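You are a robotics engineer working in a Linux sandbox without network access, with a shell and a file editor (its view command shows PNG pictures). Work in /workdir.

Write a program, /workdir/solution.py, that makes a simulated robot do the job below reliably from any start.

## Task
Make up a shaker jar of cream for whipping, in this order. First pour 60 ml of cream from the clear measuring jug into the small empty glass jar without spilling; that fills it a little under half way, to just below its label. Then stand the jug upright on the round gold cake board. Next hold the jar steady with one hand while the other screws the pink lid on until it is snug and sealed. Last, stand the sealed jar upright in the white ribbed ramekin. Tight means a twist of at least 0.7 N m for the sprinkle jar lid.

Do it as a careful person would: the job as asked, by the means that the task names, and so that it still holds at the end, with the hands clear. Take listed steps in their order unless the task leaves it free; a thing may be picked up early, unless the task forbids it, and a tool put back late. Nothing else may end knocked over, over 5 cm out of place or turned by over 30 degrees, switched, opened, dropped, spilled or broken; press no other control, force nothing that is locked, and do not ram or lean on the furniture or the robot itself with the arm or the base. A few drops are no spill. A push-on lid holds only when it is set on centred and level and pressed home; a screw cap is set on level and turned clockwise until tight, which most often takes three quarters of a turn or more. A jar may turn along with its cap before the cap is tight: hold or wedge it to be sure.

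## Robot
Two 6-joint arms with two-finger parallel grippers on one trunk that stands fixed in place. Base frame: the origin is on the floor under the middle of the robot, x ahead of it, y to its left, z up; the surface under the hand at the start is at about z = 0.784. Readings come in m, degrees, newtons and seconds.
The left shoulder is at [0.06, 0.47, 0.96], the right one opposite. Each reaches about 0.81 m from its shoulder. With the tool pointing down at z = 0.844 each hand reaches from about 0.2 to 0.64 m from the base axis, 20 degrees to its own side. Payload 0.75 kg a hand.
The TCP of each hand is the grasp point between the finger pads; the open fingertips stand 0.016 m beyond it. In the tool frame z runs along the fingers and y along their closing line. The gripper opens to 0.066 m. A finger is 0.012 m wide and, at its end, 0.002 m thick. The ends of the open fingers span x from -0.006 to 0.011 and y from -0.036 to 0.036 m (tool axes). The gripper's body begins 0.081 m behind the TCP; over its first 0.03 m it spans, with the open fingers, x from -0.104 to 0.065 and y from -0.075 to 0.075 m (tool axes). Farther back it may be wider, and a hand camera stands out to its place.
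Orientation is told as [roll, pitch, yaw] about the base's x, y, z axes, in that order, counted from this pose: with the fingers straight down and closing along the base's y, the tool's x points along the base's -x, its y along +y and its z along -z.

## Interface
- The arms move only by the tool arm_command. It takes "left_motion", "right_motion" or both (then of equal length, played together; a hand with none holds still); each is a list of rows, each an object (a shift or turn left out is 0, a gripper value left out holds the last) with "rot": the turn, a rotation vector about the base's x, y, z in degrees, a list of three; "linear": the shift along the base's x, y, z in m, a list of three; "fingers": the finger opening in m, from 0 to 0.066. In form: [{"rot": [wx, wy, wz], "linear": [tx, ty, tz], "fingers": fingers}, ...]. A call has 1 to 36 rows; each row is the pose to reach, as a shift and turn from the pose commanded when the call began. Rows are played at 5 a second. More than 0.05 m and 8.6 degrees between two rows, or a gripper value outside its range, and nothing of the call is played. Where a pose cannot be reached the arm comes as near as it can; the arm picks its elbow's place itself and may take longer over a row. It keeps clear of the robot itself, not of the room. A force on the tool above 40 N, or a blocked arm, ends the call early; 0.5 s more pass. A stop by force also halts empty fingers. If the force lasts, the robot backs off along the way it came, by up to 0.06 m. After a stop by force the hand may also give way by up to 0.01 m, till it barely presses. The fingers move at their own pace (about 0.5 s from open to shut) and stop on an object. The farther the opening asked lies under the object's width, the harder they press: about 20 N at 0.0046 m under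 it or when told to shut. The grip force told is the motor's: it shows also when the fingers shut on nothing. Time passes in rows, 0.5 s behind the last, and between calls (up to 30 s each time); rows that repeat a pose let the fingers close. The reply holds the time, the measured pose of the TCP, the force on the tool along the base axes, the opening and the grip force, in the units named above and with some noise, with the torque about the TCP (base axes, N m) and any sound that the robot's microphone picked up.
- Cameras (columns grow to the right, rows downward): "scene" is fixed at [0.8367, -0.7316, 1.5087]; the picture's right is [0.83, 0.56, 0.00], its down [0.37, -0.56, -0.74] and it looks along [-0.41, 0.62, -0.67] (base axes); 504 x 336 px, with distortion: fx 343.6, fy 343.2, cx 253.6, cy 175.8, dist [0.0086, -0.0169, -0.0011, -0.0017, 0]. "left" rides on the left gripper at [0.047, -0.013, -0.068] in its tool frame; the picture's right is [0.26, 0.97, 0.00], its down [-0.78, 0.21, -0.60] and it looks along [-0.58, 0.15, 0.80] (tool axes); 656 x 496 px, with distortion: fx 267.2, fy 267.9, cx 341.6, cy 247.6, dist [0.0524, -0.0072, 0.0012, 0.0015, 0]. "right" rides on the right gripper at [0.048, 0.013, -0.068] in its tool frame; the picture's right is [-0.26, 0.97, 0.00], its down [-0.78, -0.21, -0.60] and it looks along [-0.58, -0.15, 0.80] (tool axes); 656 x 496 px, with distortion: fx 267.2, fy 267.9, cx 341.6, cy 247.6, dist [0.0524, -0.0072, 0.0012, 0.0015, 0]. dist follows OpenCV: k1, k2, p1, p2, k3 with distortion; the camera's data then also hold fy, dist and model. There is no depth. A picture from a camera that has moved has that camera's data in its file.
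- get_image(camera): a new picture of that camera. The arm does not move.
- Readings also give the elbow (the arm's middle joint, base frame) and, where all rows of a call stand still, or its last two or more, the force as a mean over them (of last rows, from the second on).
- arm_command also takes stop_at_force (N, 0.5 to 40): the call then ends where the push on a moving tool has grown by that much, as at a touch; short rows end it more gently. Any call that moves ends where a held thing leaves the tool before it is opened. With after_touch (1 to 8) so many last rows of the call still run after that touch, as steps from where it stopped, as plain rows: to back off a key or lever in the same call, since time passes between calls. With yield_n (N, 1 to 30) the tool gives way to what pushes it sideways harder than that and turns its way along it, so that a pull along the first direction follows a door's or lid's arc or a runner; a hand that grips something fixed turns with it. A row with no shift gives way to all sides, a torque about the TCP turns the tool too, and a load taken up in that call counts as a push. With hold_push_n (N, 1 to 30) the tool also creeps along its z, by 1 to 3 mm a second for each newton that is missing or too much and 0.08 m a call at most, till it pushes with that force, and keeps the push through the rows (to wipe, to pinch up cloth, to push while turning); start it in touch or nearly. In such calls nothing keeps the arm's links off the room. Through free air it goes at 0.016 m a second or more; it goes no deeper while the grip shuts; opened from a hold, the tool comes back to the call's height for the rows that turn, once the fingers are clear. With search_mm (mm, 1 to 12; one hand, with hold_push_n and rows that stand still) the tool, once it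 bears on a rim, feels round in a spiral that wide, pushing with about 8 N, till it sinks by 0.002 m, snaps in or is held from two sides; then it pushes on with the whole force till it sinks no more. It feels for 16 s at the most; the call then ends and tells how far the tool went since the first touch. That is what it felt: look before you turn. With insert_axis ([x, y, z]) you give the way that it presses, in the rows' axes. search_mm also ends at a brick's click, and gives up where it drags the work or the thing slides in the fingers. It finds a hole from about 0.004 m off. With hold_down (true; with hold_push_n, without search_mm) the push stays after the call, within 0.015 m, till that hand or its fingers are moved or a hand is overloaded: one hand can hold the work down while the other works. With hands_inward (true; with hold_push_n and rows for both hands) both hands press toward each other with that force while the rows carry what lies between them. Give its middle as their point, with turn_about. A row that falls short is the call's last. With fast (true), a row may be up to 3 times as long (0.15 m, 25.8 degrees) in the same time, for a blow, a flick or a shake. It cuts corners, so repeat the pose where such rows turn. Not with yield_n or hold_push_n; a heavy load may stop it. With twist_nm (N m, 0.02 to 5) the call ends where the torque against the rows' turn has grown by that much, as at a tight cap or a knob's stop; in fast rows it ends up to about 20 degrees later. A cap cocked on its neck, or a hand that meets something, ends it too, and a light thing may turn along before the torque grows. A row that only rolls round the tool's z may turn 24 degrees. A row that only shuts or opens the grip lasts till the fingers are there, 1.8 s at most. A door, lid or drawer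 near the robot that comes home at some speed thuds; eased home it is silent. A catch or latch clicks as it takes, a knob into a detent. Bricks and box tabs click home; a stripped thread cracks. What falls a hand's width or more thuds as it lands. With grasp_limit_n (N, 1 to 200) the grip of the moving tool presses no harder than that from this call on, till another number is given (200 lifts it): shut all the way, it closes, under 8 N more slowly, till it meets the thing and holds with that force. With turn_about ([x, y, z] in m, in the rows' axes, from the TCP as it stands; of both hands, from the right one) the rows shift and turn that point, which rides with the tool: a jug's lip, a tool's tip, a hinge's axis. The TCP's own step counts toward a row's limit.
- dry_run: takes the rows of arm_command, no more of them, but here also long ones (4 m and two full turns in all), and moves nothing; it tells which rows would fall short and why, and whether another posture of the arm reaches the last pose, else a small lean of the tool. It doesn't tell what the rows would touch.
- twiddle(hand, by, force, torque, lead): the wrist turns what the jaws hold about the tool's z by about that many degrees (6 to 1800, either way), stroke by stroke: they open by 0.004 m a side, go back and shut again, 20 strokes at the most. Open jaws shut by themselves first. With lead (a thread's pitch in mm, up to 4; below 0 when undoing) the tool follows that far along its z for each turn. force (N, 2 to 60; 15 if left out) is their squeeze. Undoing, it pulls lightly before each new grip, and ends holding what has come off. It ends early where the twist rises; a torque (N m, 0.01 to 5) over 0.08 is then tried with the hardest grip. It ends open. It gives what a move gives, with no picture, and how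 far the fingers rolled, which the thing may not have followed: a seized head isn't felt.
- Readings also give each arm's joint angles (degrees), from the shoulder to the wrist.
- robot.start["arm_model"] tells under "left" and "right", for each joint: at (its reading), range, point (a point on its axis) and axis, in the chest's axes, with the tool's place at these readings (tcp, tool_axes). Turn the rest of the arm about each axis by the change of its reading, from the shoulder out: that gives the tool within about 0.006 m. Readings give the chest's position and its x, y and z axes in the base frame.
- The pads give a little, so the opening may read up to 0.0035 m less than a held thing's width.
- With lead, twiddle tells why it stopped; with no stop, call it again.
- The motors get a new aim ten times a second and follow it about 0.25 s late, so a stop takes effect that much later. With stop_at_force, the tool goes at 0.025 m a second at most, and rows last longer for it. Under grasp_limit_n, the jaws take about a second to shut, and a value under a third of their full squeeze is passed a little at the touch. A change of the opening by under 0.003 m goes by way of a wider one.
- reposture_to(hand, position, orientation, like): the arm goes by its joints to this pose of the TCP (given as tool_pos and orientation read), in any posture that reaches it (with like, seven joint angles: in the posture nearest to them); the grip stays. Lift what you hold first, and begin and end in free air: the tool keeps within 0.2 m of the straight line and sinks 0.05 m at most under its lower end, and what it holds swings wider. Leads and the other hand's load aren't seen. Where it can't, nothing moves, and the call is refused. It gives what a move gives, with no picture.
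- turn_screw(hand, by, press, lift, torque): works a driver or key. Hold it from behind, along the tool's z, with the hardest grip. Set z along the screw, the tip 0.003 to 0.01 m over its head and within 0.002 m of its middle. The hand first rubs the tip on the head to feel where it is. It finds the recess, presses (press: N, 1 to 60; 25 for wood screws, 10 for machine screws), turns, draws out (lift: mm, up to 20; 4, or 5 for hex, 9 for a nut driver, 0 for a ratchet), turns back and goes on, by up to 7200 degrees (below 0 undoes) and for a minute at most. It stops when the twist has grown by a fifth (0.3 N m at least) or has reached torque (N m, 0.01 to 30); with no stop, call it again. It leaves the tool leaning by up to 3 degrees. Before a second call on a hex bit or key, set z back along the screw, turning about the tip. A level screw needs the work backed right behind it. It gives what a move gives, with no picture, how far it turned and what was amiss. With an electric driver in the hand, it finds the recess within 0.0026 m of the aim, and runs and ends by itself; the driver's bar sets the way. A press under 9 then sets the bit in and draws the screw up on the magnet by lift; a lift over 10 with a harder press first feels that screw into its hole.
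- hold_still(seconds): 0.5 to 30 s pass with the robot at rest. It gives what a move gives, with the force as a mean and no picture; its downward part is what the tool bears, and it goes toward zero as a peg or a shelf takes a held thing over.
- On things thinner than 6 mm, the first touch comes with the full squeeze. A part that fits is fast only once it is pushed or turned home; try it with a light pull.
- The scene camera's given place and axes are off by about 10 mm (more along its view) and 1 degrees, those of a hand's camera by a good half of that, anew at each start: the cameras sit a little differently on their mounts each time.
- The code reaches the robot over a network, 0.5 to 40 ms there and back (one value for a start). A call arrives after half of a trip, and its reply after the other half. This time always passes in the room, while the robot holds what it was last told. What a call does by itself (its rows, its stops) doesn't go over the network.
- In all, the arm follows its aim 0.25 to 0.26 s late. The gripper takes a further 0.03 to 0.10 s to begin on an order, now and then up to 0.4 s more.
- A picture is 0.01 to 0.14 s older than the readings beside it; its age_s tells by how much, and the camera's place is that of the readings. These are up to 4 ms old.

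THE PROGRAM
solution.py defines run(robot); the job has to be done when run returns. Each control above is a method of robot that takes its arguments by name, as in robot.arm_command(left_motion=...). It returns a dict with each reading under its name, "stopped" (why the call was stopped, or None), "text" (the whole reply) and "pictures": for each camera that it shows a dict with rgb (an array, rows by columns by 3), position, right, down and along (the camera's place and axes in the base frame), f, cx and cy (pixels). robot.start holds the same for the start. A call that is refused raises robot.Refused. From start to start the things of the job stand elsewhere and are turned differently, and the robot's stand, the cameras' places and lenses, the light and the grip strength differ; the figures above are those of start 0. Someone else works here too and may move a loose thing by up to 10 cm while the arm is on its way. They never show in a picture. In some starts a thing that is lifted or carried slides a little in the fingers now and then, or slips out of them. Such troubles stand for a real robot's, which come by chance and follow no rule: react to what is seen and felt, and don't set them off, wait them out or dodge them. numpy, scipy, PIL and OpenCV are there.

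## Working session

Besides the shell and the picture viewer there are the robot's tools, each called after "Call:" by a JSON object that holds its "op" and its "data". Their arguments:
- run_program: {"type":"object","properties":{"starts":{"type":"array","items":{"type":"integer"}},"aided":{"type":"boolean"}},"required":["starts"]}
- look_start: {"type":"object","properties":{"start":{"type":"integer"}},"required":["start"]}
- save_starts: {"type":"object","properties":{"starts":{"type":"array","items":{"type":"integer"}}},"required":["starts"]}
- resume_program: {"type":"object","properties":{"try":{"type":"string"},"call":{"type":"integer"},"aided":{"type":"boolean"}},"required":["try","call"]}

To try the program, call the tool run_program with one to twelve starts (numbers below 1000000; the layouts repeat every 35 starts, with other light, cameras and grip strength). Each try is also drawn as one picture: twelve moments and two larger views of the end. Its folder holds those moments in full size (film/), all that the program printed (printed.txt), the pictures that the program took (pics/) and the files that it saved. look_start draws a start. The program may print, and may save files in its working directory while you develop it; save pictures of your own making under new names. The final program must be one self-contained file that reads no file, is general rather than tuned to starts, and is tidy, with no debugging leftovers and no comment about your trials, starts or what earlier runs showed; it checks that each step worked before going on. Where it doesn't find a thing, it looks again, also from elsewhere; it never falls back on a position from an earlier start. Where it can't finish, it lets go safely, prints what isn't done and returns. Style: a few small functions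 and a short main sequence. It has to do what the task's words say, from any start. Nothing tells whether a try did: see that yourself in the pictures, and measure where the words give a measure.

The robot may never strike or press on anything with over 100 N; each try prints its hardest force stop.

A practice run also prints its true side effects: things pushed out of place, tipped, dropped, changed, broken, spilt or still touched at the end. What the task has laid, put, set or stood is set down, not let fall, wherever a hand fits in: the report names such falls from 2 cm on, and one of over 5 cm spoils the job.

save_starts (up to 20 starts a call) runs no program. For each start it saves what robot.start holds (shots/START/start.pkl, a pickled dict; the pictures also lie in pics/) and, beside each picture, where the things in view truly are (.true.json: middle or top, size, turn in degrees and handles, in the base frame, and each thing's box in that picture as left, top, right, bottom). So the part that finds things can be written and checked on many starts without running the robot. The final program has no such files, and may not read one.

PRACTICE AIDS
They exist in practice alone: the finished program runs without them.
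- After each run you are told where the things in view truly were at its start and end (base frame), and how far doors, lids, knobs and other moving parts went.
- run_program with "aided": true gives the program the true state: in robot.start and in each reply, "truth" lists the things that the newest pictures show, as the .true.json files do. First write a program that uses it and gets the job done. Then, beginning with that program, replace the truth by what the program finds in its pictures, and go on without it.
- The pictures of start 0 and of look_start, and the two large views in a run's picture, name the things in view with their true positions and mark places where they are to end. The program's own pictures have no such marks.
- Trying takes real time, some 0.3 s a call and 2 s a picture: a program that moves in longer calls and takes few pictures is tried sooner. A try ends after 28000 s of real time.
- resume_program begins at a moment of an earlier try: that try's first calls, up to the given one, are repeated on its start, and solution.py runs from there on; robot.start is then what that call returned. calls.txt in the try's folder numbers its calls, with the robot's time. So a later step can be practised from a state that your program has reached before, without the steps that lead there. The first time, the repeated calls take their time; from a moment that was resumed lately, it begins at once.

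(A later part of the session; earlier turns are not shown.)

View /workdir/tmp/a.png

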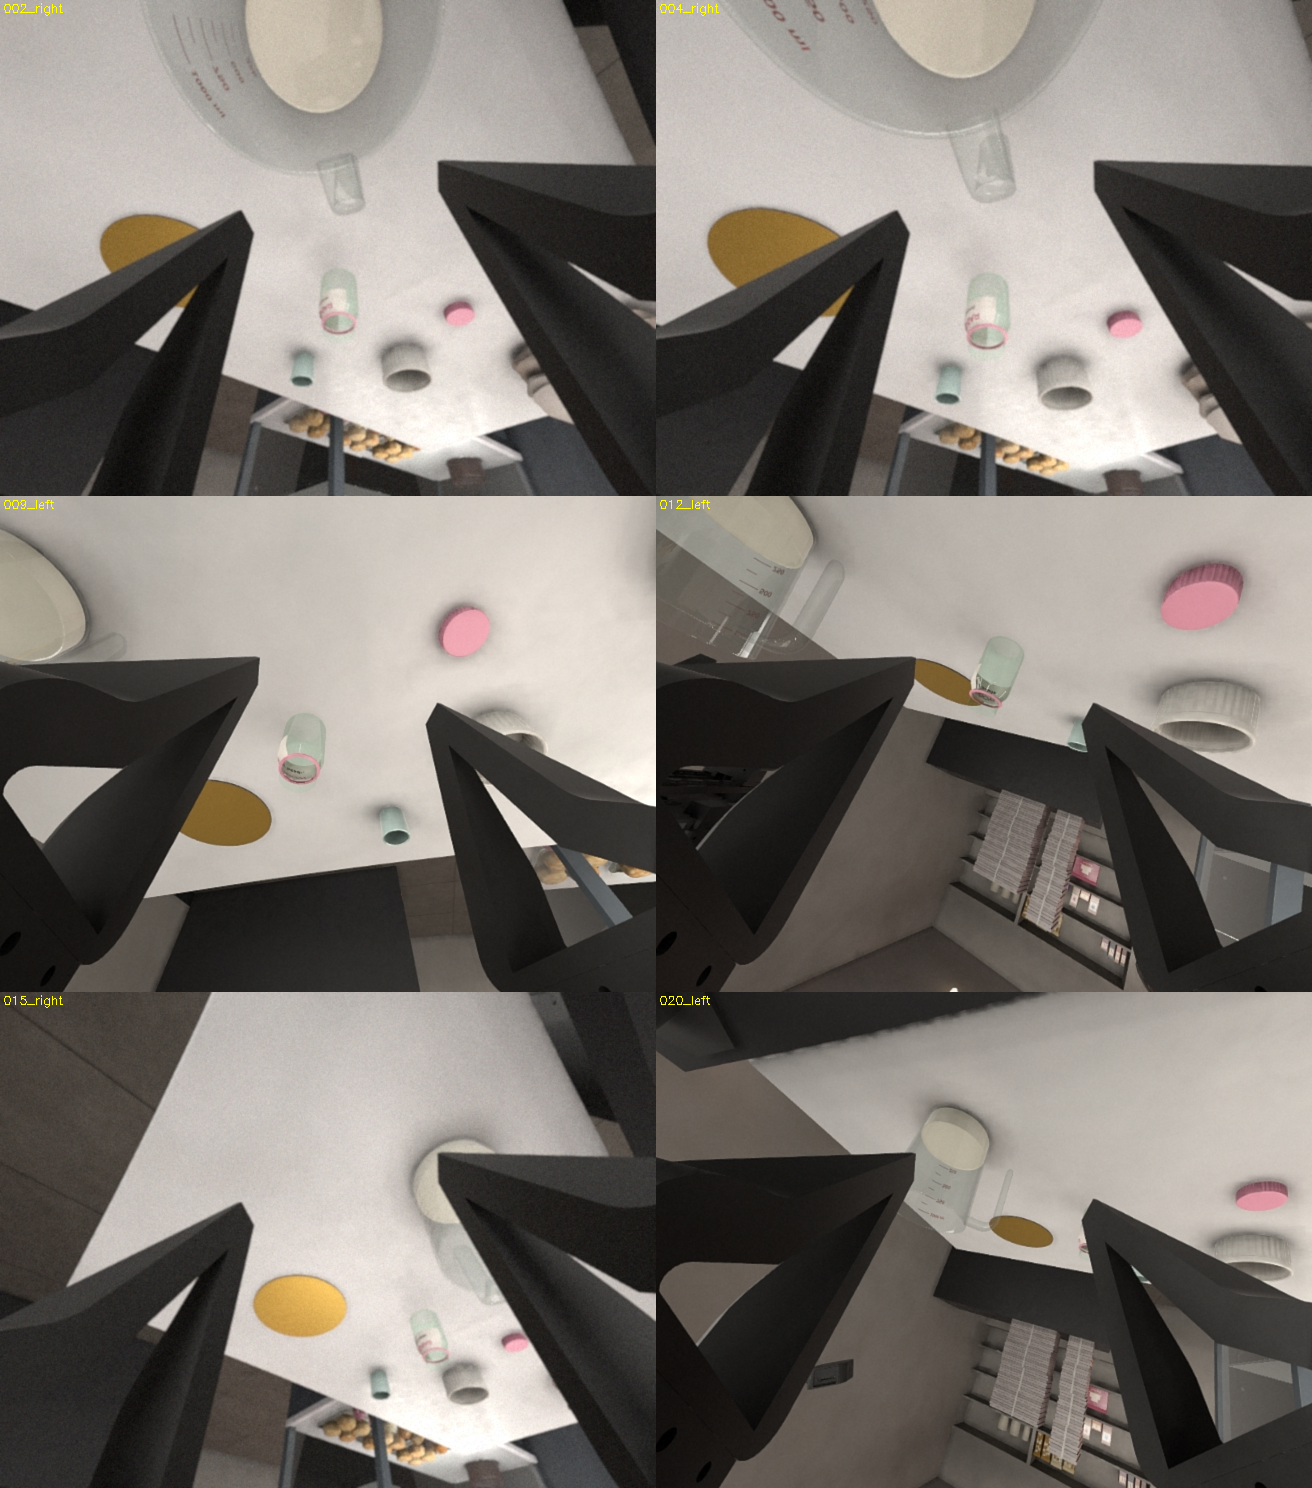

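```bash
cd /workdir; cat > dev.py <<'E'
import numpy as np, cv2, json, pickle
from scipy.spatial.transform import Rotation as Ro
from scipy.optimize import least_squares
np.set_printoptions(suppress=True,linewidth=200,precision=4)
R0=np.diag([-1.,1,-1])
def rpy(r,p,y): return Ro.from_euler('xyz',[r,p,y],degrees=True).as_matrix()@R0
def rv(v): return Ro.from_rotvec(v).as_matrix()
def camR(p):
    M=np.array([p['right'],p['down'],p['along']]).T
    u,_,v=np.linalg.svd(M); return u@v
def proj(p,X,R=None,t=None):
    R=camR(p) if R is None else R; t=np.array(p['position']) if t is None else t
    c=(np.asarray(X)-t)@R
    x,y=c[...,0]/c[...,2],c[...,1]/c[...,2]; k1,k2,p1,p2,_=p['dist']; r=x*x+y*y; g=1+k1*r+k2*r*r
    return np.stack([p['f']*(x*g+2*p1*x*y+p2*(r+2*x*x))+p['cx'],p['fy']*(y*g+p1*(r+2*y*y)+2*p2*x*y)+p['cy']],-1)
def rays(p,uv):
    K=np.array([[p['f'],0,p['cx']],[0,p['fy'],p['cy']],[0,0,1]])
    n=cv2.undistortPointsIter(np.asarray(uv,float).reshape(-1,1,2),K,np.array(p['dist'],float),None,None,(3,30,1e-7)).reshape(-1,2)
    return np.c_[n,np.ones(len(n))]
def circ(c,r,z,n=90):
    a=np.linspace(0,2*np.pi,n,endpoint=False); return np.c_[c[0]+r*np.cos(a),c[1]+r*np.sin(a),np.full(n,z)]
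def loadpic(f):
    p=json.load(open(f[:-4]+'.json')); p['rgb']=cv2.imread(f)[...,::-1].copy()
    for k in ('position','right','down','along','dist'): p[k]=np.array(p[k],float)
    return p
def truth(s):
    th={}
    for c in ('left','right','scene'):
        for t in json.load(open(f'/workdir/shots/{s}/pics/000_{c}.true.json'))['things']: th[t['name']]=t
    return th
def start(s): return pickle.load(open(f'/workdir/shots/{s}/start.pkl','rb'))
E
cat > t1.py <<'E'
from dev import *
def model(t):
    c=t['centre'];n=t['name']
    if n=='cake board': return np.r_[circ(c,.085,.784),circ(c,.085,.7865)]
    if n=='sprinkle jar lid': return np.r_[circ(c,.022,.784),circ(c,.022,.799)]
    if n=='ramekin': return np.r_[circ(c,.04,.784),circ(c,.0445,.83)]
    if n=='sprinkle jar': return np.r_[circ(c,.026,.786),circ(c,.026,.858),circ(c,.021,.877)]
for s in range(0,40,2):
  d=start(s)
  for c in ('scene','left','right'):
    p=d['pictures'][c]; T=[t for t in json.load(open(f'shots/{s}/pics/000_{c}.true.json'))['things'] if model(t) is not None]
    H,W=p['rgb'].shape[:2]
    piv=np.array(d[c+'_tool_pos']) if c!='scene' else p['position']
    def res(x):
        D=rv(x[:3]);R=D@camR(p);t=piv+D@(p['position']-piv)+x[3:]
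        o=[]
        for th in T:
            uv=proj(p,model(th),R,t); b=np.r_[uv.min(0),uv.max(0)]; B=np.array(th['box'])
            ok=(B>1)&(B<np.array([W,H,W,H])-2); o+=list((b-B)[ok])
        return np.r_[o,x[3:]/0.01]
    r=least_squares(res,np.zeros(6),loss='soft_l1')
    print(s,c,len(T),np.degrees(r.x[:3]).round(1),(r.x[3:]*1000).round(1),np.abs(r.fun).mean().round(2))
E
python3 t1.py
```

```text
0 scene 4 [-0.7  1.2  1. ] [-2.2  4.8  5. ] 0.46
0 left 4 [ 1.7 -1.1 -1.2] [-1.1 -9.1 12.1] 5.89Traceback (most recent call last):
  File "/workdir/t1.py", line 21, in <module>
    r=least_squares(res,np.zeros(6),loss='soft_l1')
    return func(*args, **kwargs)
    vector_fun = VectorFunction(
        fun_wrapped,
    ...<6 lines>...
        workers=workers
    )
    self._update_fun()
    ~~~~~~~~~~~~~~~~^^
    self.f = self.fun_wrapped(xp_copy(self.x))
             ~~~~~~~~~~~~~~~~^^^^^^^^^^^^^^^^^
    return np.atleast_1d(self.fun(x))
                         ~~~~~~~~^^^
    return self.f(x, *self.args, **self.kwargs)
           ~~~~~~^^^^^^^^^^^^^^^^^^^^^^^^^^^^^^
  File "/workdir/t1.py", line 18, in res
    uv=proj(p,model(th),R,t); b=np.r_[uv.min(0),uv.max(0)]; B=np.array(th['box'])
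                                                                       ~~^^^^^^^
KeyError: 'box'
```

```bash
cd /workdir; cat shots/0/pics/000_left.true.json; echo; cat shots/0/pics/000_right.true.json; cat > t2.py <<'E'
from dev import *
ims=[]
for s in (0,2,7):
  d=start(s); th=truth(s)
  for c in ('left','right'):
    p=d['pictures'][c]; im=p['rgb'][...,::-1].copy()
    for n,r,z in (('cake board',.085,.786),('sprinkle jar lid',.022,.799),('ramekin',.0445,.83),('sprinkle jar',.02,.877)):
        cv2.polylines(im,[proj(p,circ(th[n]['centre'],r,z)).round().astype(np.int32)],True,(0,255,0),1)
    ims.append(im)
cv2.imwrite('tmp/a.png',np.vstack([np.hstack(ims[i:i+2]) for i in (0,2,4)]))
E
python3 t2.py
```

```text
{"time_s": 0.0, "things": [{"name": "measuring jug", "centre": [0.352, -0.231, 0.856], "size": [0.173, 0.12, 0.145], "yaw": 57.0, "tilt": 0, "foot_top_z": [0.784, 0.929], "handles": [[0.395, -0.163, 0.863]], "box": [-7, 4, 108, 170]}, {"name": "sprinkle jar", "centre": [0.542, -0.04, 0.83], "size": [0.052, 0.052, 0.093], "yaw": 31.0, "tilt": 0, "foot_top_z": [0.784, 0.877], "box": [206, 236, 241, 291]}, {"name": "cake board", "centre": [0.677, -0.231, 0.785], "size": [0.17, 0.17, 0.003], "yaw": -110.0, "tilt": 0, "foot_top_z": [0.784, 0.786], "box": [59, 270, 122, 300]}, {"name": "ramekin", "centre": [0.612, 0.192, 0.807], "size": [0.09, 0.088, 0.046], "yaw": 134.0, "tilt": 0, "foot_top_z": [0.784, 0.83], "box": [324, 276, 372, 324]}, {"name": "sprinkle jar lid", "centre": [0.462, 0.15, 0.791], "size": [0.044, 0.044, 0.015], "yaw": -90.0, "tilt": 0, "foot_top_z": [0.784, 0.799], "box": [332, 215, 359, 242]}, {"name": "bundled apron", "centre": [0.368, 0.452, 0.844], "size": [0.274, 0.232, 0.045], "yaw": -82.0, "tilt": 2, "foot_top_z": [0.81, 0.877], "box": [475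, 147, 690, 294]}]}
{"time_s": 0.0, "things": [{"name": "measuring jug", "centre": [0.352, -0.231, 0.856], "size": [0.173, 0.12, 0.145], "yaw": 57.0, "tilt": 0, "foot_top_z": [0.784, 0.929], "handles": [[0.395, -0.163, 0.863]], "box": [188, 93, 383, 242]}, {"name": "sprinkle jar", "centre": [0.542, -0.04, 0.83], "size": [0.052, 0.052, 0.093], "yaw": 31.0, "tilt": 0, "foot_top_z": [0.784, 0.877], "box": [442, 220, 486, 278]}, {"name": "cake board", "centre": [0.677, -0.231, 0.785], "size": [0.17, 0.17, 0.003], "yaw": -110.0, "tilt": 0, "foot_top_z": [0.784, 0.786], "box": [318, 272, 402, 331]}, {"name": "ramekin", "centre": [0.612, 0.192, 0.807], "size": [0.09, 0.088, 0.046], "yaw": 134.0, "tilt": 0, "foot_top_z": [0.784, 0.83]}, {"name": "sprinkle jar lid", "centre": [0.462, 0.15, 0.791], "size": [0.044, 0.044, 0.015], "yaw": -90.0, "tilt": 0, "foot_top_z": [0.784, 0.799], "box": [594, 130, 647, 165]}, {"name": "bundled apron", "centre": [0.368, 0.452, 0.844], "size": [0.274, 0.232, 0.045], "yaw": -82.0, "tilt": 2, "foot_top_z": [0.81, 0.877]}]}
```

View /workdir/tmp/a.png

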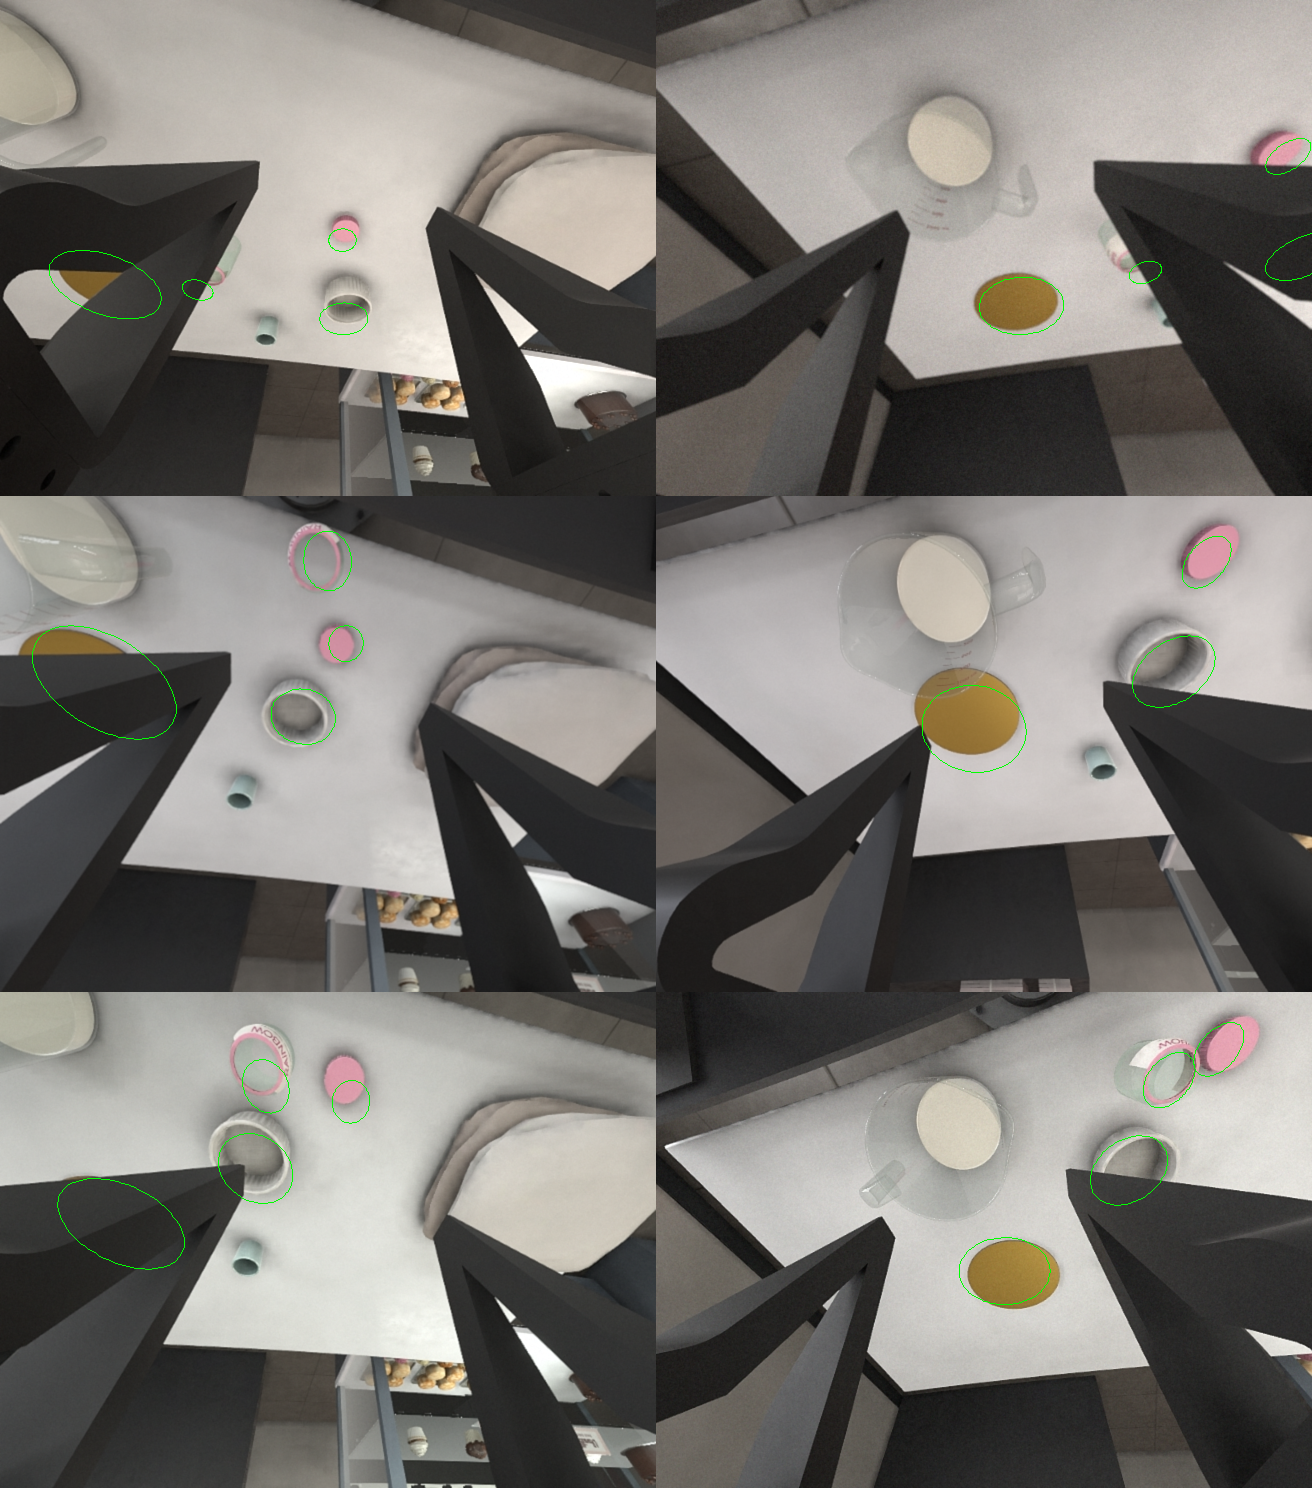

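```bash
cd /workdir; cat > kin.py <<'E'
import numpy as np
from scipy.spatial.transform import Rotation as Ro
R0=np.diag([-1.,1,-1])
def rpy(r,p,y): return Ro.from_euler('xyz',[r,p,y],degrees=True).as_matrix()@R0
def rot(ax,d): return Ro.from_euler(ax,d,degrees=True).as_matrix()
L1,L2,L3,BEND=0.30585,0.300,0.1997,11.227
RT=np.array([[0,0,1.],[0,1,0],[-1,0,0]])
SH={'left':np.array([0.06,0.47,0.96]),'right':np.array([0.06,-0.47,0.96])}
SG={'left':np.array([-1,1,1,-1,1,-1]),'right':np.ones(6)}
def fk(h,q):
    a,b=np.radians(q[1]+BEND),np.radians(q[1]+q[2])
    Z=rot('z',q[0])
    w=SH[h]+Z@np.array([L1*np.sin(a)+L2*np.sin(b),0,L1*np.cos(a)+L2*np.cos(b)])
    R=Z@rot('y',q[1]+q[2]-90)@rot('XYX',q[3:6])@RT
    return w+L3*R[:,2],R
def ik(h,p,R,seed):
    w=np.array(p)-L3*R[:,2]-SH[h]; d=np.linalg.norm(w)
    if d>L1+L2-1e-4: return None
    q1=np.degrees(np.arctan2(w[1],w[0])); g=np.arctan2(np.hypot(w[0],w[1]),w[2])
    a=np.degrees(g-np.arccos((L1*L1+d*d-L2*L2)/(2*L1*d))); b=np.degrees(g+np.arccos((L2*L2+d*d-L1*L1)/(2*L2*d)))
    M=(rot('z',q1)@rot('y',b-90)).T@R@RT.T
    q4=np.degrees(np.arctan2(M[1,0],-M[2,0])) if np.hypot(M[1,0],M[2,0])>1e-6 else seed[3]
    q4=seed[3]+(q4-seed[3]+90)%180-90
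    N=rot('x',-q4)@M
    q5=np.degrees(np.arctan2(-N[2,0],N[0,0])); q6=np.degrees(np.arctan2(-N[1,2],N[1,1]))
    return np.array([q1,a-BEND,b-a+BEND,q4,q5,q6])
class Arm:
    def __init__(s,robot,h):
        s.robot,s.h=robot,h; s.read(robot.start); s.cmd=s.q.copy()
    def read(s,r):
        s.r=r;h=s.h
        s.p=np.array(r[h+'_tool_pos']); s.R=rpy(*r[h+'_orientation']); s.qr=np.delete(r[h+'_joint angles'],2)*SG[h]
        q=ik(h,s.p,s.R,s.qr); s.q=q if q is not None and np.abs(q-s.qr).max()<0.3 else s.qr
        s.gap=r[h+'_finger_gap']; s.F=np.array(r[h+'_force']); s.T=np.array(r[h+'_wrist_torque'])
    def play(s,qs,f=None,**kw):
        for i in range(0,len(qs),36):
            p0,Rc=fk(s.h,s.cmd); rows=[]
            for q in qs[i:i+36]:
                p,R=fk(s.h,q); row={'linear':(p-p0).tolist(),'rot':Ro.from_matrix(R@Rc.T).as_rotvec(degrees=True).tolist()}
                if f is not None: row['fingers']=f
                rows.append(row)
            r=s.robot.arm_command(**{s.h+'_motion':rows},**kw); s.read(r); s.cmd=np.array(q,float)
            extra=[l for l in r['text'].split('\n') if not l.startswith(('left_','right_','chest','clock')) and 'joints allow' not in l]
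            if extra or r['stopped']: print('   !!',r['stopped'],extra)
        return r
    def jmove(s,q,f=None,v=0.03,w=6,**kw):
        q=np.array(q,float); P=[fk(s.h,s.cmd+(q-s.cmd)*t) for t in np.linspace(0,1,11)]
        n=int(10*max(max(np.linalg.norm(a[0]-b[0])/v,np.degrees(Ro.from_matrix(a[1]@b[1].T).magnitude())/w) for a,b in zip(P,P[1:])))+1
        return s.play([s.cmd+(q-s.cmd)*k/n for k in range(1,n+1)],f,**kw)
    def lmove(s,p,R,f=None,v=0.02,w=5,**kw):
        p0,Rc=fk(s.h,s.cmd); d=np.array(p)-p0; a=Ro.from_matrix(R@Rc.T).as_rotvec()
        n=int(max(np.linalg.norm(d)/v,np.degrees(np.linalg.norm(a))/w))+1; qs=[];q=s.cmd
        for k in range(1,n+1):
            q=ik(s.h,p0+d*k/n,Ro.from_rotvec(a*k/n).as_matrix()@Rc,q); qs.append(q)
        return s.play(qs,f,**kw)
E
cat > solution.py <<'E'
import sys; sys.path.insert(0,'/workdir')
from kin import *
import pickle
np.set_printoptions(suppress=True,linewidth=200,precision=2)
def run(robot):
    a=Arm(robot,'right'); print(a.q,a.qr,fk('right',a.qr)[0]*1000,a.p*1000)
    for q0 in ([20,15,75,0,80,0],[10,25,90,0,15,0]):
        q0=np.array(q0,float); a.jmove(q0); print('at',a.q-q0)
        for d in (0.5,1,1.5,2,2.2,2.4,3,2.5,2,1.5,1,0.5,0,-0.5,-1,-1.5,-2,-2.2,-2.4,-3):
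            a.play([q0+d*np.array([1,1,-1,1,1,1])]); print(d,a.q-q0,'err',a.q-a.cmd,a.F,a.T)
        a.read(robot.hold_still(seconds=3)); print('hold',a.q-a.cmd)
        a.read(robot.hold_still(seconds=10)); print('hold',a.q-a.cmd)
E
```

```text
(no output)
```

Call:
{"op": "run_program", "data": {"starts": [0,1]}}

```text
start 0: the program ran to its end; ended at 63 s after 46 calls; force stops 0; side effects: none; picture: runs/004_start0/film.png
truly, at the start (base frame, m): measuring jug middle [0.352, -0.231, 0.856], turned 57.0 degrees; sprinkle jar middle [0.542, -0.04, 0.83], turned 31.0 degrees; cake board middle [0.677, -0.231, 0.785], turned -110.0 degrees; ramekin middle [0.612, 0.192, 0.807], turned 134.0 degrees; sprinkle jar lid middle [0.462, 0.15, 0.791], turned -90.0 degrees; bundled apron middle [0.368, 0.452, 0.844], turned -82.0 degrees
truly, at the end (base frame, m): measuring jug middle [0.352, -0.231, 0.856], turned 57.0 degrees; sprinkle jar middle [0.542, -0.04, 0.83], turned 31.0 degrees; cake board middle [0.677, -0.231, 0.785], turned -110.0 degrees; ramekin middle [0.612, 0.192, 0.807], turned 134.0 degrees; sprinkle jar lid middle [0.462, 0.15, 0.791], turned -90.0 degrees; bundled apron middle [0.368, 0.452, 0.844], turned -82.0 degrees
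  0.82 -3.94]
0.5 [-0.22 -0.01 -0.03  4.7   0.58 -4.15] err [-0.72 -0.51  0.47  4.2   0.08 -4.65] [-9.4 -1.9  1.6] [-0.02 -0.19 -0.01]
1 [ 0.18  0.5  -0.26  5.52  1.26 -3.66] err [-0.82 -0.5   0.74  4.52  0.26 -4.66] [-17.7  -3.   -1.1] [-0.04 -0.36 -0.01]
1.5 [ 0.88  0.84 -0.5   4.88  1.49 -2.16] err [-0.62 -0.66  1.    3.38 -0.01 -3.66] [-16.9  -3.1   0. ] [-0.07 -0.36  0.03]
2 [ 1.38  1.32 -0.83  5.19  1.59 -1.7 ] err [-0.62 -0.68  1.17  3.19 -0.41 -3.7 ] [-16.7  -4.   -0.2] [-0.04 -0.32  0.07]
2.2 [ 1.57  1.6  -1.19  5.73  1.98 -1.24] err [-0.63 -0.6   1.01  3.53 -0.22 -3.44] [-16.2  -3.4  -1.2] [-0.03 -0.31 -0.05]
2.4 [ 1.89  1.72 -1.23  5.2   1.98 -0.57] err [-0.51 -0.68  1.17  2.8  -0.42 -2.97] [-10.9  -3.9   2.4] [0.03 0.16 0.03]
3 [ 2.59  2.55 -2.08  5.3   2.96  0.55] err [-0.41 -0.45  0.92  2.3  -0.04 -2.45] [-16.5  -3.7   0. ] [-0.04 -0.35  0.06]
2.5 [ 2.23  2.58 -2.04  7.07  2.31 -2.09] err [-0.27  0.08  0.46  4.57 -0.19 -4.59] [3.4 1.5 3.4] [-0.01  0.23  0.02]
2 [ 1.7   2.6  -1.98  5.87  2.33 -1.92] err [-0.3   0.6   0.02  3.87  0.33 -3.92] [7.9 2.1 3. ] [ 0.02  0.35 -0.02]
1.5 [ 1.18  2.58 -1.63  6.1   2.09 -3.12] err [-0.32  1.08 -0.13  4.6   0.59 -4.62] [11.4  3.   0.3] [-0.06  0.33  0.02]
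1 [ 0.99  2.56 -1.28  3.7   1.48 -1.65] err [-0.01  1.56 -0.28  2.7   0.48 -2.65] [14.9  2.5 -0.7] [0.01 0.4  0.02]
0.5 [ 0.39  2.57 -0.27  4.03  0.42 -3.21] err [-0.11  2.07  0.23  3.53 -0.08 -3.71] [19.6  2.7 -3.3] [0.   0.36 0.02]
0 [-0.31  2.06  0.22  5.24 -0.02 -5.47] err [-0.31  2.06  0.22  5.24 -0.02 -5.47] [19.8  4.5 -2.9] [-0.11  0.4   0.05]
-0.5 [-0.74  1.54  0.4   3.68 -0.1  -4.59] err [-0.24  2.04 -0.1   4.18  0.4  -4.09] [17.2  3.6 -4.8] [ 0.   -0.1  -0.03]
-1 [-1.29  0.89  1.31  4.9  -0.85 -6.85] err [-0.29  1.89  0.31  5.9   0.15 -5.85] [18.6  4.1 -4.4] [-0.08  0.37  0.04]
-1.5 [-1.8  0.2  2.   3.6 -1.4 -6.7] err [-0.3  1.7  0.5  5.1  0.1 -5.2] [18.9  4.2 -3.9] [-0.07  0.34  0.06]
-2 [-2.37 -0.08  2.06  4.45 -1.44 -8.47] err [-0.37  1.92  0.06  6.45  0.56 -6.47] [19.8  3.6 -3. ] [-0.1   0.21  0.02]
-2.2 [-2.52 -0.28  2.4   3.95 -1.95 -8.57] err [-0.32  1.92  0.2   6.15  0.25 -6.37] [19.5  1.4 -3.7] [ 0.04  0.39 -0.01]
-2.4 [-2.68 -0.39  2.61  3.96 -2.17 -8.82] err [-0.28  2.01  0.21  6.36  0.23 -6.42] [12.7  3.4 -5.9] [-0.03 -0.25  0.01]
-3 [-3.2  -1.27  3.6   2.23 -3.17 -8.21] err [-0.2   1.73  0.6   5.23 -0.17 -5.21] [13.   1.6 -5.6] [ 0.08 -0.28 -0.04]
hold [-0.24  1.65  0.54  5.07  0.06 -5.21]
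hold [-0.29  1.35  0.64  4.88  0.05 -5.04]

start 1: the program ran to its end; ended at 61 s after 46 calls; force stops 0; side effects: none; picture: runs/004_start1/film.png
truly, at the start (base frame, m): measuring jug middle [0.347, -0.243, 0.856], turned 63.0 degrees; sprinkle jar middle [0.332, 0.043, 0.83], turned -95.0 degrees; cake board middle [0.631, -0.194, 0.785], turned -19.0 degrees; ramekin middle [0.553, 0.003, 0.807], turned -67.0 degrees; sprinkle jar lid middle [0.4, 0.056, 0.791], turned -90.0 degrees; bundled apron middle [0.368, 0.402, 0.844], turned -82.0 degrees
truly, at the end (base frame, m): measuring jug middle [0.347, -0.243, 0.856], turned 63.0 degrees; sprinkle jar middle [0.332, 0.043, 0.83], turned -95.0 degrees; cake board middle [0.631, -0.194, 0.785], turned -19.0 degrees; ramekin middle [0.553, 0.003, 0.807], turned -67.0 degrees; sprinkle jar lid middle [0.4, 0.056, 0.791], turned -90.0 degrees; candle cup middle [0.68, -0.044, 0.806], turned -90.0 degrees; bundled apron middle [0.368, 0.402, 0.844], turned -82.0 degrees
  4.02  0.04 -4.16]
0.5 [-0.15  0.15  0.18  4.83  0.01 -4.11] err [-0.65 -0.35  0.68  4.33 -0.49 -4.61] [-10.1  -0.8   1.2] [-0.01 -0.45  0.  ]
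1 [ 0.45  0.66  0.1   4.6   0.53 -2.88] err [-0.55 -0.34  1.1   3.6  -0.47 -3.88] [-19.   -5.2  -1.1] [ 0.14 -0.34 -0.07]
1.5 [ 1.    1.06 -0.2   4.92  0.78 -2.28] err [-0.5  -0.44  1.3   3.42 -0.72 -3.78] [-17.7  -3.7  -2. ] [-0.01 -0.44 -0.03]
2 [ 1.64  1.44 -0.57  4.9   1.27 -1.05] err [-0.36 -0.56  1.43  2.9  -0.73 -3.05] [-19.2  -4.2  -0.6] [ 0.13 -0.37 -0.06]
2.2 [ 1.8   1.71 -1.1   4.93  1.88 -0.52] err [-0.4  -0.49  1.1   2.73 -0.32 -2.72] [-19.1  -3.9  -0.8] [-0.03 -0.4   0.03]
2.4 [ 2.09  1.81 -1.23  4.54  1.98  0.07] err [-0.31 -0.59  1.17  2.14 -0.42 -2.33] [-13.   -3.4   1.5] [ 0.05  0.16 -0.02]
3 [ 2.65  2.45 -1.59  4.93  2.27  0.89] err [-0.35 -0.55  1.41  1.93 -0.73 -2.11] [-19.5  -3.3  -0.2] [-0.03 -0.41  0.  ]
2.5 [ 2.4   2.49 -1.64  4.82  2.23  0.54] err [-0.1  -0.01  0.86  2.32 -0.27 -1.96] [-7.2 -2.2  0.8] [ 0.04 -0.08 -0.03]
2 [ 1.88  2.48 -1.59  5.04  1.82 -0.9 ] err [-0.12  0.48  0.41  3.04 -0.18 -2.9 ] [10.7  2.9  2.2] [-0.12  0.45  0.09]
1.5 [ 1.4  2.5 -0.9  4.6  1.1 -1.7] err [-0.1  1.   0.6  3.1 -0.4 -3.2] [15.9  2.2 -0.4] [0.06 0.44 0.04]
1 [ 0.76  2.47 -0.4   4.93  0.51 -2.74] err [-0.24  1.47  0.6   3.93 -0.49 -3.74] [19.7  2.5 -2.1] [ 0.02  0.44 -0.03]
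0.5 [ 0.2   2.38 -0.15  5.15  0.49 -4.02] err [-0.3   1.88  0.35  4.65 -0.01 -4.52] [21.5  4.4 -3.3] [-0.04  0.39 -0.03]
0 [-0.27  1.83  0.45  4.77 -0.12 -4.72] err [-0.27  1.83  0.45  4.77 -0.12 -4.72] [22.   2.9 -2.9] [ 0.04  0.44 -0.03]
-0.5 [-0.88  1.37  0.71  4.65 -0.32 -5.82] err [-0.38  1.87  0.21  5.15  0.18 -5.32] [21.6  3.4 -3.1] [-0.13  0.36  0.07]
-1 [-1.1  1.   1.1  2.3 -0.7 -4.1] err [-0.1  2.   0.1  3.3  0.3 -3.1] [21.5  3.6 -3.8] [0.02 0.43 0.  ]
-1.5 [-1.6   0.49  1.59  2.47 -1.32 -5.15] err [-0.1   1.99  0.09  3.97  0.18 -3.65] [22.   2.6 -3. ] [ 0.08  0.4  -0.04]
-2 [-2.16 -0.13  2.32  2.64 -1.89 -6.57] err [-0.16  1.87  0.32  4.64  0.11 -4.57] [21.1  3.8 -2.1] [-0.19  0.43  0.04]
-2.2 [-2.44 -0.24  2.42  2.63 -2.13 -7.11] err [-0.24  1.96  0.22  4.83  0.07 -4.91] [21.9  3.7 -3.2] [-0.14  0.41 -0.02]
-2.4 [-2.65 -0.48  2.6   2.91 -2.2  -7.82] err [-0.25  1.92  0.2   5.31  0.2  -5.42] [20.9  3.5 -2.6] [-0.13  0.41  0.07]
-3 [-3.16 -1.11  3.2   1.88 -3.04 -7.95] err [-0.16  1.89  0.2   4.88 -0.04 -4.95] [22.1  2.  -1.6] [ 0.07  0.48 -0.01]
hold [-0.3  1.7  0.3  5.   0.  -5.2]
hold [-0.3   1.44  0.51  5.05 -0.1  -5.18]
```

```bash
cd /workdir; cat runs/004*/printed.txt;  cat runs/005*/printed.txt
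```

```text
[49.76  4.67 79.77  0.05 96.12 49.67] [49.8  4.7 79.8  0.  96.2 49.7] [ 305.34 -179.67 1083.18] [ 305.6 -179.5 1083.5]
at [-0.29 -1.37  1.35  0.74  0.62 -0.31]
0.5 [-0.32 -0.74  0.79  1.35  0.66 -0.44] err [-0.82 -1.24  1.29  0.85  0.16 -0.94] [-13.   -6.7  -4.1] [-0.1  -0.02  0.06]
1 [ 0.19 -0.01  0.19  1.76  0.92  0.1 ] err [-0.81 -1.01  1.19  0.76 -0.08 -0.9 ] [-15.4  -6.5  -7.6] [ 0.01 -0.28  0.02]
1.5 [ 0.91  0.36 -0.09  2.04  1.19  0.89] err [-0.59 -1.14  1.41  0.54 -0.31 -0.61] [-14.7  -6.6  -5.9] [-0.04 -0.28  0.  ]
2 [ 1.52  1.19 -1.1   2.48  2.04  1.46] err [-0.48 -0.81  0.9   0.48  0.04 -0.54] [-16.4  -6.   -7.3] [ 0.01 -0.33  0.04]
2.2 [ 1.75  1.32 -1.18  2.63  2.07  1.77] err [-0.45 -0.88  1.02  0.43 -0.13 -0.43] [-11.5  -5.2  -3.8] [-0.06 -0.03  0.05]
2.4 [ 1.93  1.63 -1.26  3.02  2.2   2.  ] err [-0.47 -0.77  1.14  0.62 -0.2  -0.4 ] [-15.3  -7.4  -6.7] [ 0.05 -0.36  0.05]
3 [ 2.57  2.06 -1.75  3.36  2.71  2.63] err [-0.43 -0.94  1.25  0.36 -0.29 -0.37] [-17.3  -7.9  -7. ] [ 0.   -0.35 -0.01]
2.5 [ 2.35  2.05 -1.79  3.28  2.78  2.43] err [-0.15 -0.45  0.71  0.78  0.28 -0.07] [-12.5  -4.7  -6.4] [ 0.2  -0.18 -0.05]
2 [ 1.87  2.08 -1.86  2.72  2.37  1.99] err [-0.13  0.08  0.14  0.72  0.37 -0.01] [5.9 4.4 5.4] [-0.06  0.37 -0.03]
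1.5 [ 1.41  2.07 -1.79  2.28  2.06  1.48] err [-0.09  0.57 -0.29  0.78  0.56 -0.02] [9.  4.5 5.5] [-0.02  0.33 -0.04]
1 [ 0.69  2.02 -0.74  1.99  1.09  0.67] err [-0.31  1.02  0.26  0.99  0.09 -0.33] [15.1  6.7  5.4] [-0.05  0.42 -0.03]
0.5 [ 0.05  2.03 -0.65  1.77  0.92  0.07] err [-0.45  1.53 -0.15  1.27  0.42 -0.43] [19.1  7.9  4.7] [-0.01  0.35 -0.04]
0 [-0.39  1.81 -0.45  1.04  0.74 -0.35] err [-0.39  1.81 -0.45  1.04  0.74 -0.35] [20.5  8.5  5.1] [-0.04  0.37 -0.03]
-0.5 [-0.84  1.17  0.38  0.52 -0.14 -0.82] err [-0.34  1.67 -0.12  1.02  0.36 -0.32] [19.4  6.7  4.5] [-0.02  0.31 -0.05]
-1 [-1.26  0.48  1.17  0.11 -0.95 -1.27] err [-0.26  1.48  0.17  1.11  0.05 -0.27] [19.1  6.9  4.9] [-0.03  0.36 -0.04]
-1.5 [-1.71  0.21  1.25 -0.41 -0.88 -1.7 ] err [-0.21  1.71 -0.25  1.09  0.62 -0.2 ] [15.5  6.6  1.5] [ 0.08  0.07 -0.02]
-2 [-2.43 -0.54  2.06 -0.77 -1.76 -2.33] err [-0.43  1.46  0.06  1.23  0.24 -0.33] [18.6  7.6  4.5] [-0.02  0.35 -0.09]
-2.2 [-2.58 -0.76  2.21 -1.31 -1.93 -2.56] err [-0.38  1.44  0.01  0.89  0.27 -0.36] [19.6  6.8  6.2] [ 0.03  0.38 -0.03]
-2.4 [-2.67 -0.83  2.3  -1.39 -2.04 -2.63] err [-0.27  1.57 -0.1   1.01  0.36 -0.23] [17.   5.2  2.9] [ 0.04  0.11 -0.04]
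-3 [-3.38 -1.31  2.67 -1.83 -2.32 -3.82] err [-0.38  1.69 -0.33  1.17  0.68 -0.82] [18.4  6.6  5.4] [ 0.01  0.34 -0.01]
hold [-0.44  1.56 -0.19  0.98  0.55 -0.82]
hold [-0.45  1.33 -0.09  0.89  0.58 -0.82]
at [-0.33 -0.61 -0.07  3.94  0.82 -3.94]
0.5 [-0.22 -0.01 -0.03  4.7   0.58 -4.15] err [-0.72 -0.51  0.47  4.2   0.08 -4.65] [-9.4 -1.9  1.6] [-0.02 -0.19 -0.01]
1 [ 0.18  0.5  -0.26  5.52  1.26 -3.66] err [-0.82 -0.5   0.74  4.52  0.26 -4.66] [-17.7  -3.   -1.1] [-0.04 -0.36 -0.01]
1.5 [ 0.88  0.84 -0.5   4.88  1.49 -2.16] err [-0.62 -0.66  1.    3.38 -0.01 -3.66] [-16.9  -3.1   0. ] [-0.07 -0.36  0.03]
2 [ 1.38  1.32 -0.83  5.19  1.59 -1.7 ] err [-0.62 -0.68  1.17  3.19 -0.41 -3.7 ] [-16.7  -4.   -0.2] [-0.04 -0.32  0.07]
2.2 [ 1.57  1.6  -1.19  5.73  1.98 -1.24] err [-0.63 -0.6   1.01  3.53 -0.22 -3.44] [-16.2  -3.4  -1.2] [-0.03 -0.31 -0.05]
2.4 [ 1.89  1.72 -1.23  5.2   1.98 -0.57] err [-0.51 -0.68  1.17  2.8  -0.42 -2.97] [-10.9  -3.9   2.4] [0.03 0.16 0.03]
3 [ 2.59  2.55 -2.08  5.3   2.96  0.55] err [-0.41 -0.45  0.92  2.3  -0.04 -2.45] [-16.5  -3.7   0. ] [-0.04 -0.35  0.06]
2.5 [ 2.23  2.58 -2.04  7.07  2.31 -2.09] err [-0.27  0.08  0.46  4.57 -0.19 -4.59] [3.4 1.5 3.4] [-0.01  0.23  0.02]
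2 [ 1.7   2.6  -1.98  5.87  2.33 -1.92] err [-0.3   0.6   0.02  3.87  0.33 -3.92] [7.9 2.1 3. ] [ 0.02  0.35 -0.02]
1.5 [ 1.18  2.58 -1.63  6.1   2.09 -3.12] err [-0.32  1.08 -0.13  4.6   0.59 -4.62] [11.4  3.   0.3] [-0.06  0.33  0.02]
1 [ 0.99  2.56 -1.28  3.7   1.48 -1.65] err [-0.01  1.56 -0.28  2.7   0.48 -2.65] [14.9  2.5 -0.7] [0.01 0.4  0.02]
0.5 [ 0.39  2.57 -0.27  4.03  0.42 -3.21] err [-0.11  2.07  0.23  3.53 -0.08 -3.71] [19.6  2.7 -3.3] [0.   0.36 0.02]
0 [-0.31  2.06  0.22  5.24 -0.02 -5.47] err [-0.31  2.06  0.22  5.24 -0.02 -5.47] [19.8  4.5 -2.9] [-0.11  0.4   0.05]
-0.5 [-0.74  1.54  0.4   3.68 -0.1  -4.59] err [-0.24  2.04 -0.1   4.18  0.4  -4.09] [17.2  3.6 -4.8] [ 0.   -0.1  -0.03]
-1 [-1.29  0.89  1.31  4.9  -0.85 -6.85] err [-0.29  1.89  0.31  5.9   0.15 -5.85] [18.6  4.1 -4.4] [-0.08  0.37  0.04]
-1.5 [-1.8  0.2  2.   3.6 -1.4 -6.7] err [-0.3  1.7  0.5  5.1  0.1 -5.2] [18.9  4.2 -3.9] [-0.07  0.34  0.06]
-2 [-2.37 -0.08  2.06  4.45 -1.44 -8.47] err [-0.37  1.92  0.06  6.45  0.56 -6.47] [19.8  3.6 -3. ] [-0.1   0.21  0.02]
-2.2 [-2.52 -0.28  2.4   3.95 -1.95 -8.57] err [-0.32  1.92  0.2   6.15  0.25 -6.37] [19.5  1.4 -3.7] [ 0.04  0.39 -0.01]
-2.4 [-2.68 -0.39  2.61  3.96 -2.17 -8.82] err [-0.28  2.01  0.21  6.36  0.23 -6.42] [12.7  3.4 -5.9] [-0.03 -0.25  0.01]
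-3 [-3.2  -1.27  3.6   2.23 -3.17 -8.21] err [-0.2   1.73  0.6   5.23 -0.17 -5.21] [13.   1.6 -5.6] [ 0.08 -0.28 -0.04]
hold [-0.24  1.65  0.54  5.07  0.06 -5.21]
hold [-0.29  1.35  0.64  4.88  0.05 -5.04]
[39.89  4.5  80.05 -0.12 95.94 39.78] [39.9  4.5 80.  -0.1 96.  39.8] [ 351.57 -226.66 1083.46] [ 351.7 -226.7 1083.2]
at [-0.25 -0.64  0.58  0.6   0.56 -0.05]
0.5 [-0.1  -0.22  0.27  1.18  0.45  0.  ] err [-0.6  -0.72  0.77  0.68 -0.05 -0.5 ] [-14.4  -6.4  -5.4] [-0.07 -0.09  0.04]
1 [ 0.5   0.37 -0.15  1.48  0.86  0.65] err [-0.5  -0.63  0.85  0.48 -0.14 -0.35] [-18.8  -8.   -9.8] [ 0.07 -0.42  0.01]
1.5 [ 1.02  0.85 -0.54  1.81  1.35  1.14] err [-0.48 -0.65  0.96  0.31 -0.15 -0.36] [-18.8  -8.   -8.6] [ 0.03 -0.44  0.02]
2 [ 1.53  0.97 -0.53  2.34  1.29  1.65] err [-0.47 -1.03  1.47  0.34 -0.71 -0.35] [-15.5  -7.3  -6.6] [-0.08 -0.2   0.03]
2.2 [ 1.65  1.55 -1.14  2.73  1.89  1.85] err [-0.55 -0.65  1.06  0.53 -0.31 -0.35] [-19.9  -8.   -8.4] [ 0.06 -0.41  0.03]
2.4 [ 1.93  1.66 -1.23  2.79  1.85  2.11] err [-0.47 -0.74  1.17  0.39 -0.55 -0.29] [-19.   -8.2  -8.7] [ 0.04 -0.33  0.04]
3 [ 2.41  2.39 -2.    3.57  2.63  2.54] err [-0.59 -0.61  1.    0.57 -0.37 -0.46] [-18.9  -8.4  -9.1] [ 0.02 -0.43 -0.02]
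2.5 [ 2.3   2.46 -2.11  3.09  2.7   2.39] err [-0.2  -0.04  0.39  0.59  0.2  -0.11] [-4.9 -2.  -1.3] [ 0.02  0.23 -0.03]
2 [ 1.73  2.46 -2.13  2.85  2.46  1.84] err [-0.27  0.46 -0.13  0.85  0.46 -0.16] [3.9 2.2 3.9] [-0.07  0.45 -0.01]
1.5 [ 1.43  2.41 -1.79  2.28  2.01  1.59] err [-0.07  0.91 -0.29  0.78  0.51  0.09] [16.2  7.4  6.7] [-0.04  0.43  0.  ]
1 [ 0.99  2.4  -1.18  1.65  1.45  1.04] err [-0.01  1.4  -0.18  0.65  0.45  0.04] [19.9  8.5  7.2] [-0.05  0.42  0.01]
0.5 [ 0.4   2.27 -0.97  1.24  1.09  0.4 ] err [-0.1   1.77 -0.47  0.74  0.59 -0.1 ] [22.2  8.7  6.5] [0.   0.45 0.  ]
0 [-0.25  1.71 -0.34  0.92  0.32 -0.2 ] err [-0.25  1.71 -0.34  0.92  0.32 -0.2 ] [20.9  9.4  6. ] [-0.07  0.38 -0.02]
-0.5 [-0.74  1.13  0.24  0.61 -0.06 -0.74] err [-0.24  1.63 -0.26  1.11  0.44 -0.24] [22.3  7.2  6.9] [-0.04  0.43 -0.01]
-1 [-1.3   0.61  0.82  0.01 -0.63 -1.28] err [-0.3   1.61 -0.18  1.01  0.37 -0.28] [21.1  7.8  6.6] [-0.04  0.44 -0.05]
-1.5 [-1.76  0.43  0.96 -0.5  -0.91 -1.74] err [-0.26  1.93 -0.54  1.    0.59 -0.24] [18.5  6.1  5.1] [-0.04  0.44 -0.03]
-2 [-2.11 -0.07  1.37 -1.22 -1.36 -2.03] err [-0.11  1.93 -0.63  0.78  0.64 -0.03] [21.6  7.7  6. ] [-0.03  0.46 -0.03]
-2.2 [-2.33 -0.24  1.57 -1.46 -1.7  -2.29] err [-0.13  1.96 -0.63  0.74  0.5  -0.09] [21.9  8.2  5.8] [-0.02  0.46 -0.02]
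-2.4 [-2.61 -0.5   1.77 -1.5  -1.75 -2.55] err [-0.21  1.9  -0.63  0.9   0.65 -0.15] [21.6  7.2  6.2] [-0.02  0.33 -0.04]
-3 [-3.15 -1.14  2.43 -2.15 -2.33 -3.13] err [-0.15  1.86 -0.57  0.85  0.67 -0.13] [20.5  6.5  7.7] [-0.02  0.45 -0.02]
hold [-0.17  1.67 -0.25  0.76  0.33 -0.11]
hold [-0.28  1.33  0.07  0.79  0.15 -0.21]
at [-0.24 -0.33  0.13  4.02  0.04 -4.16]
0.5 [-0.15  0.15  0.18  4.83  0.01 -4.11] err [-0.65 -0.35  0.68  4.33 -0.49 -4.61] [-10.1  -0.8   1.2] [-0.01 -0.45  0.  ]
1 [ 0.45  0.66  0.1   4.6   0.53 -2.88] err [-0.55 -0.34  1.1   3.6  -0.47 -3.88] [-19.   -5.2  -1.1] [ 0.14 -0.34 -0.07]
1.5 [ 1.    1.06 -0.2   4.92  0.78 -2.28] err [-0.5  -0.44  1.3   3.42 -0.72 -3.78] [-17.7  -3.7  -2. ] [-0.01 -0.44 -0.03]
2 [ 1.64  1.44 -0.57  4.9   1.27 -1.05] err [-0.36 -0.56  1.43  2.9  -0.73 -3.05] [-19.2  -4.2  -0.6] [ 0.13 -0.37 -0.06]
2.2 [ 1.8   1.71 -1.1   4.93  1.88 -0.52] err [-0.4  -0.49  1.1   2.73 -0.32 -2.72] [-19.1  -3.9  -0.8] [-0.03 -0.4   0.03]
2.4 [ 2.09  1.81 -1.23  4.54  1.98  0.07] err [-0.31 -0.59  1.17  2.14 -0.42 -2.33] [-13.   -3.4   1.5] [ 0.05  0.16 -0.02]
3 [ 2.65  2.45 -1.59  4.93  2.27  0.89] err [-0.35 -0.55  1.41  1.93 -0.73 -2.11] [-19.5  -3.3  -0.2] [-0.03 -0.41  0.  ]
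2.5 [ 2.4   2.49 -1.64  4.82  2.23  0.54] err [-0.1  -0.01  0.86  2.32 -0.27 -1.96] [-7.2 -2.2  0.8] [ 0.04 -0.08 -0.03]
2 [ 1.88  2.48 -1.59  5.04  1.82 -0.9 ] err [-0.12  0.48  0.41  3.04 -0.18 -2.9 ] [10.7  2.9  2.2] [-0.12  0.45  0.09]
1.5 [ 1.4  2.5 -0.9  4.6  1.1 -1.7] err [-0.1  1.   0.6  3.1 -0.4 -3.2] [15.9  2.2 -0.4] [0.06 0.44 0.04]
1 [ 0.76  2.47 -0.4   4.93  0.51 -2.74] err [-0.24  1.47  0.6   3.93 -0.49 -3.74] [19.7  2.5 -2.1] [ 0.02  0.44 -0.03]
0.5 [ 0.2   2.38 -0.15  5.15  0.49 -4.02] err [-0.3   1.88  0.35  4.65 -0.01 -4.52] [21.5  4.4 -3.3] [-0.04  0.39 -0.03]
0 [-0.27  1.83  0.45  4.77 -0.12 -4.72] err [-0.27  1.83  0.45  4.77 -0.12 -4.72] [22.   2.9 -2.9] [ 0.04  0.44 -0.03]
-0.5 [-0.88  1.37  0.71  4.65 -0.32 -5.82] err [-0.38  1.87  0.21  5.15  0.18 -5.32] [21.6  3.4 -3.1] [-0.13  0.36  0.07]
-1 [-1.1  1.   1.1  2.3 -0.7 -4.1] err [-0.1  2.   0.1  3.3  0.3 -3.1] [21.5  3.6 -3.8] [0.02 0.43 0.  ]
-1.5 [-1.6   0.49  1.59  2.47 -1.32 -5.15] err [-0.1   1.99  0.09  3.97  0.18 -3.65] [22.   2.6 -3. ] [ 0.08  0.4  -0.04]
-2 [-2.16 -0.13  2.32  2.64 -1.89 -6.57] err [-0.16  1.87  0.32  4.64  0.11 -4.57] [21.1  3.8 -2.1] [-0.19  0.43  0.04]
-2.2 [-2.44 -0.24  2.42  2.63 -2.13 -7.11] err [-0.24  1.96  0.22  4.83  0.07 -4.91] [21.9  3.7 -3.2] [-0.14  0.41 -0.02]
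-2.4 [-2.65 -0.48  2.6   2.91 -2.2  -7.82] err [-0.25  1.92  0.2   5.31  0.2  -5.42] [20.9  3.5 -2.6] [-0.13  0.41  0.07]
-3 [-3.16 -1.11  3.2   1.88 -3.04 -7.95] err [-0.16  1.89  0.2   4.88 -0.04 -4.95] [22.1  2.  -1.6] [ 0.07  0.48 -0.01]
hold [-0.3  1.7  0.3  5.   0.  -5.2]
hold [-0.3   1.44  0.51  5.05 -0.1  -5.18]cat: 'runs/005*/printed.txt': No such file or directory
```

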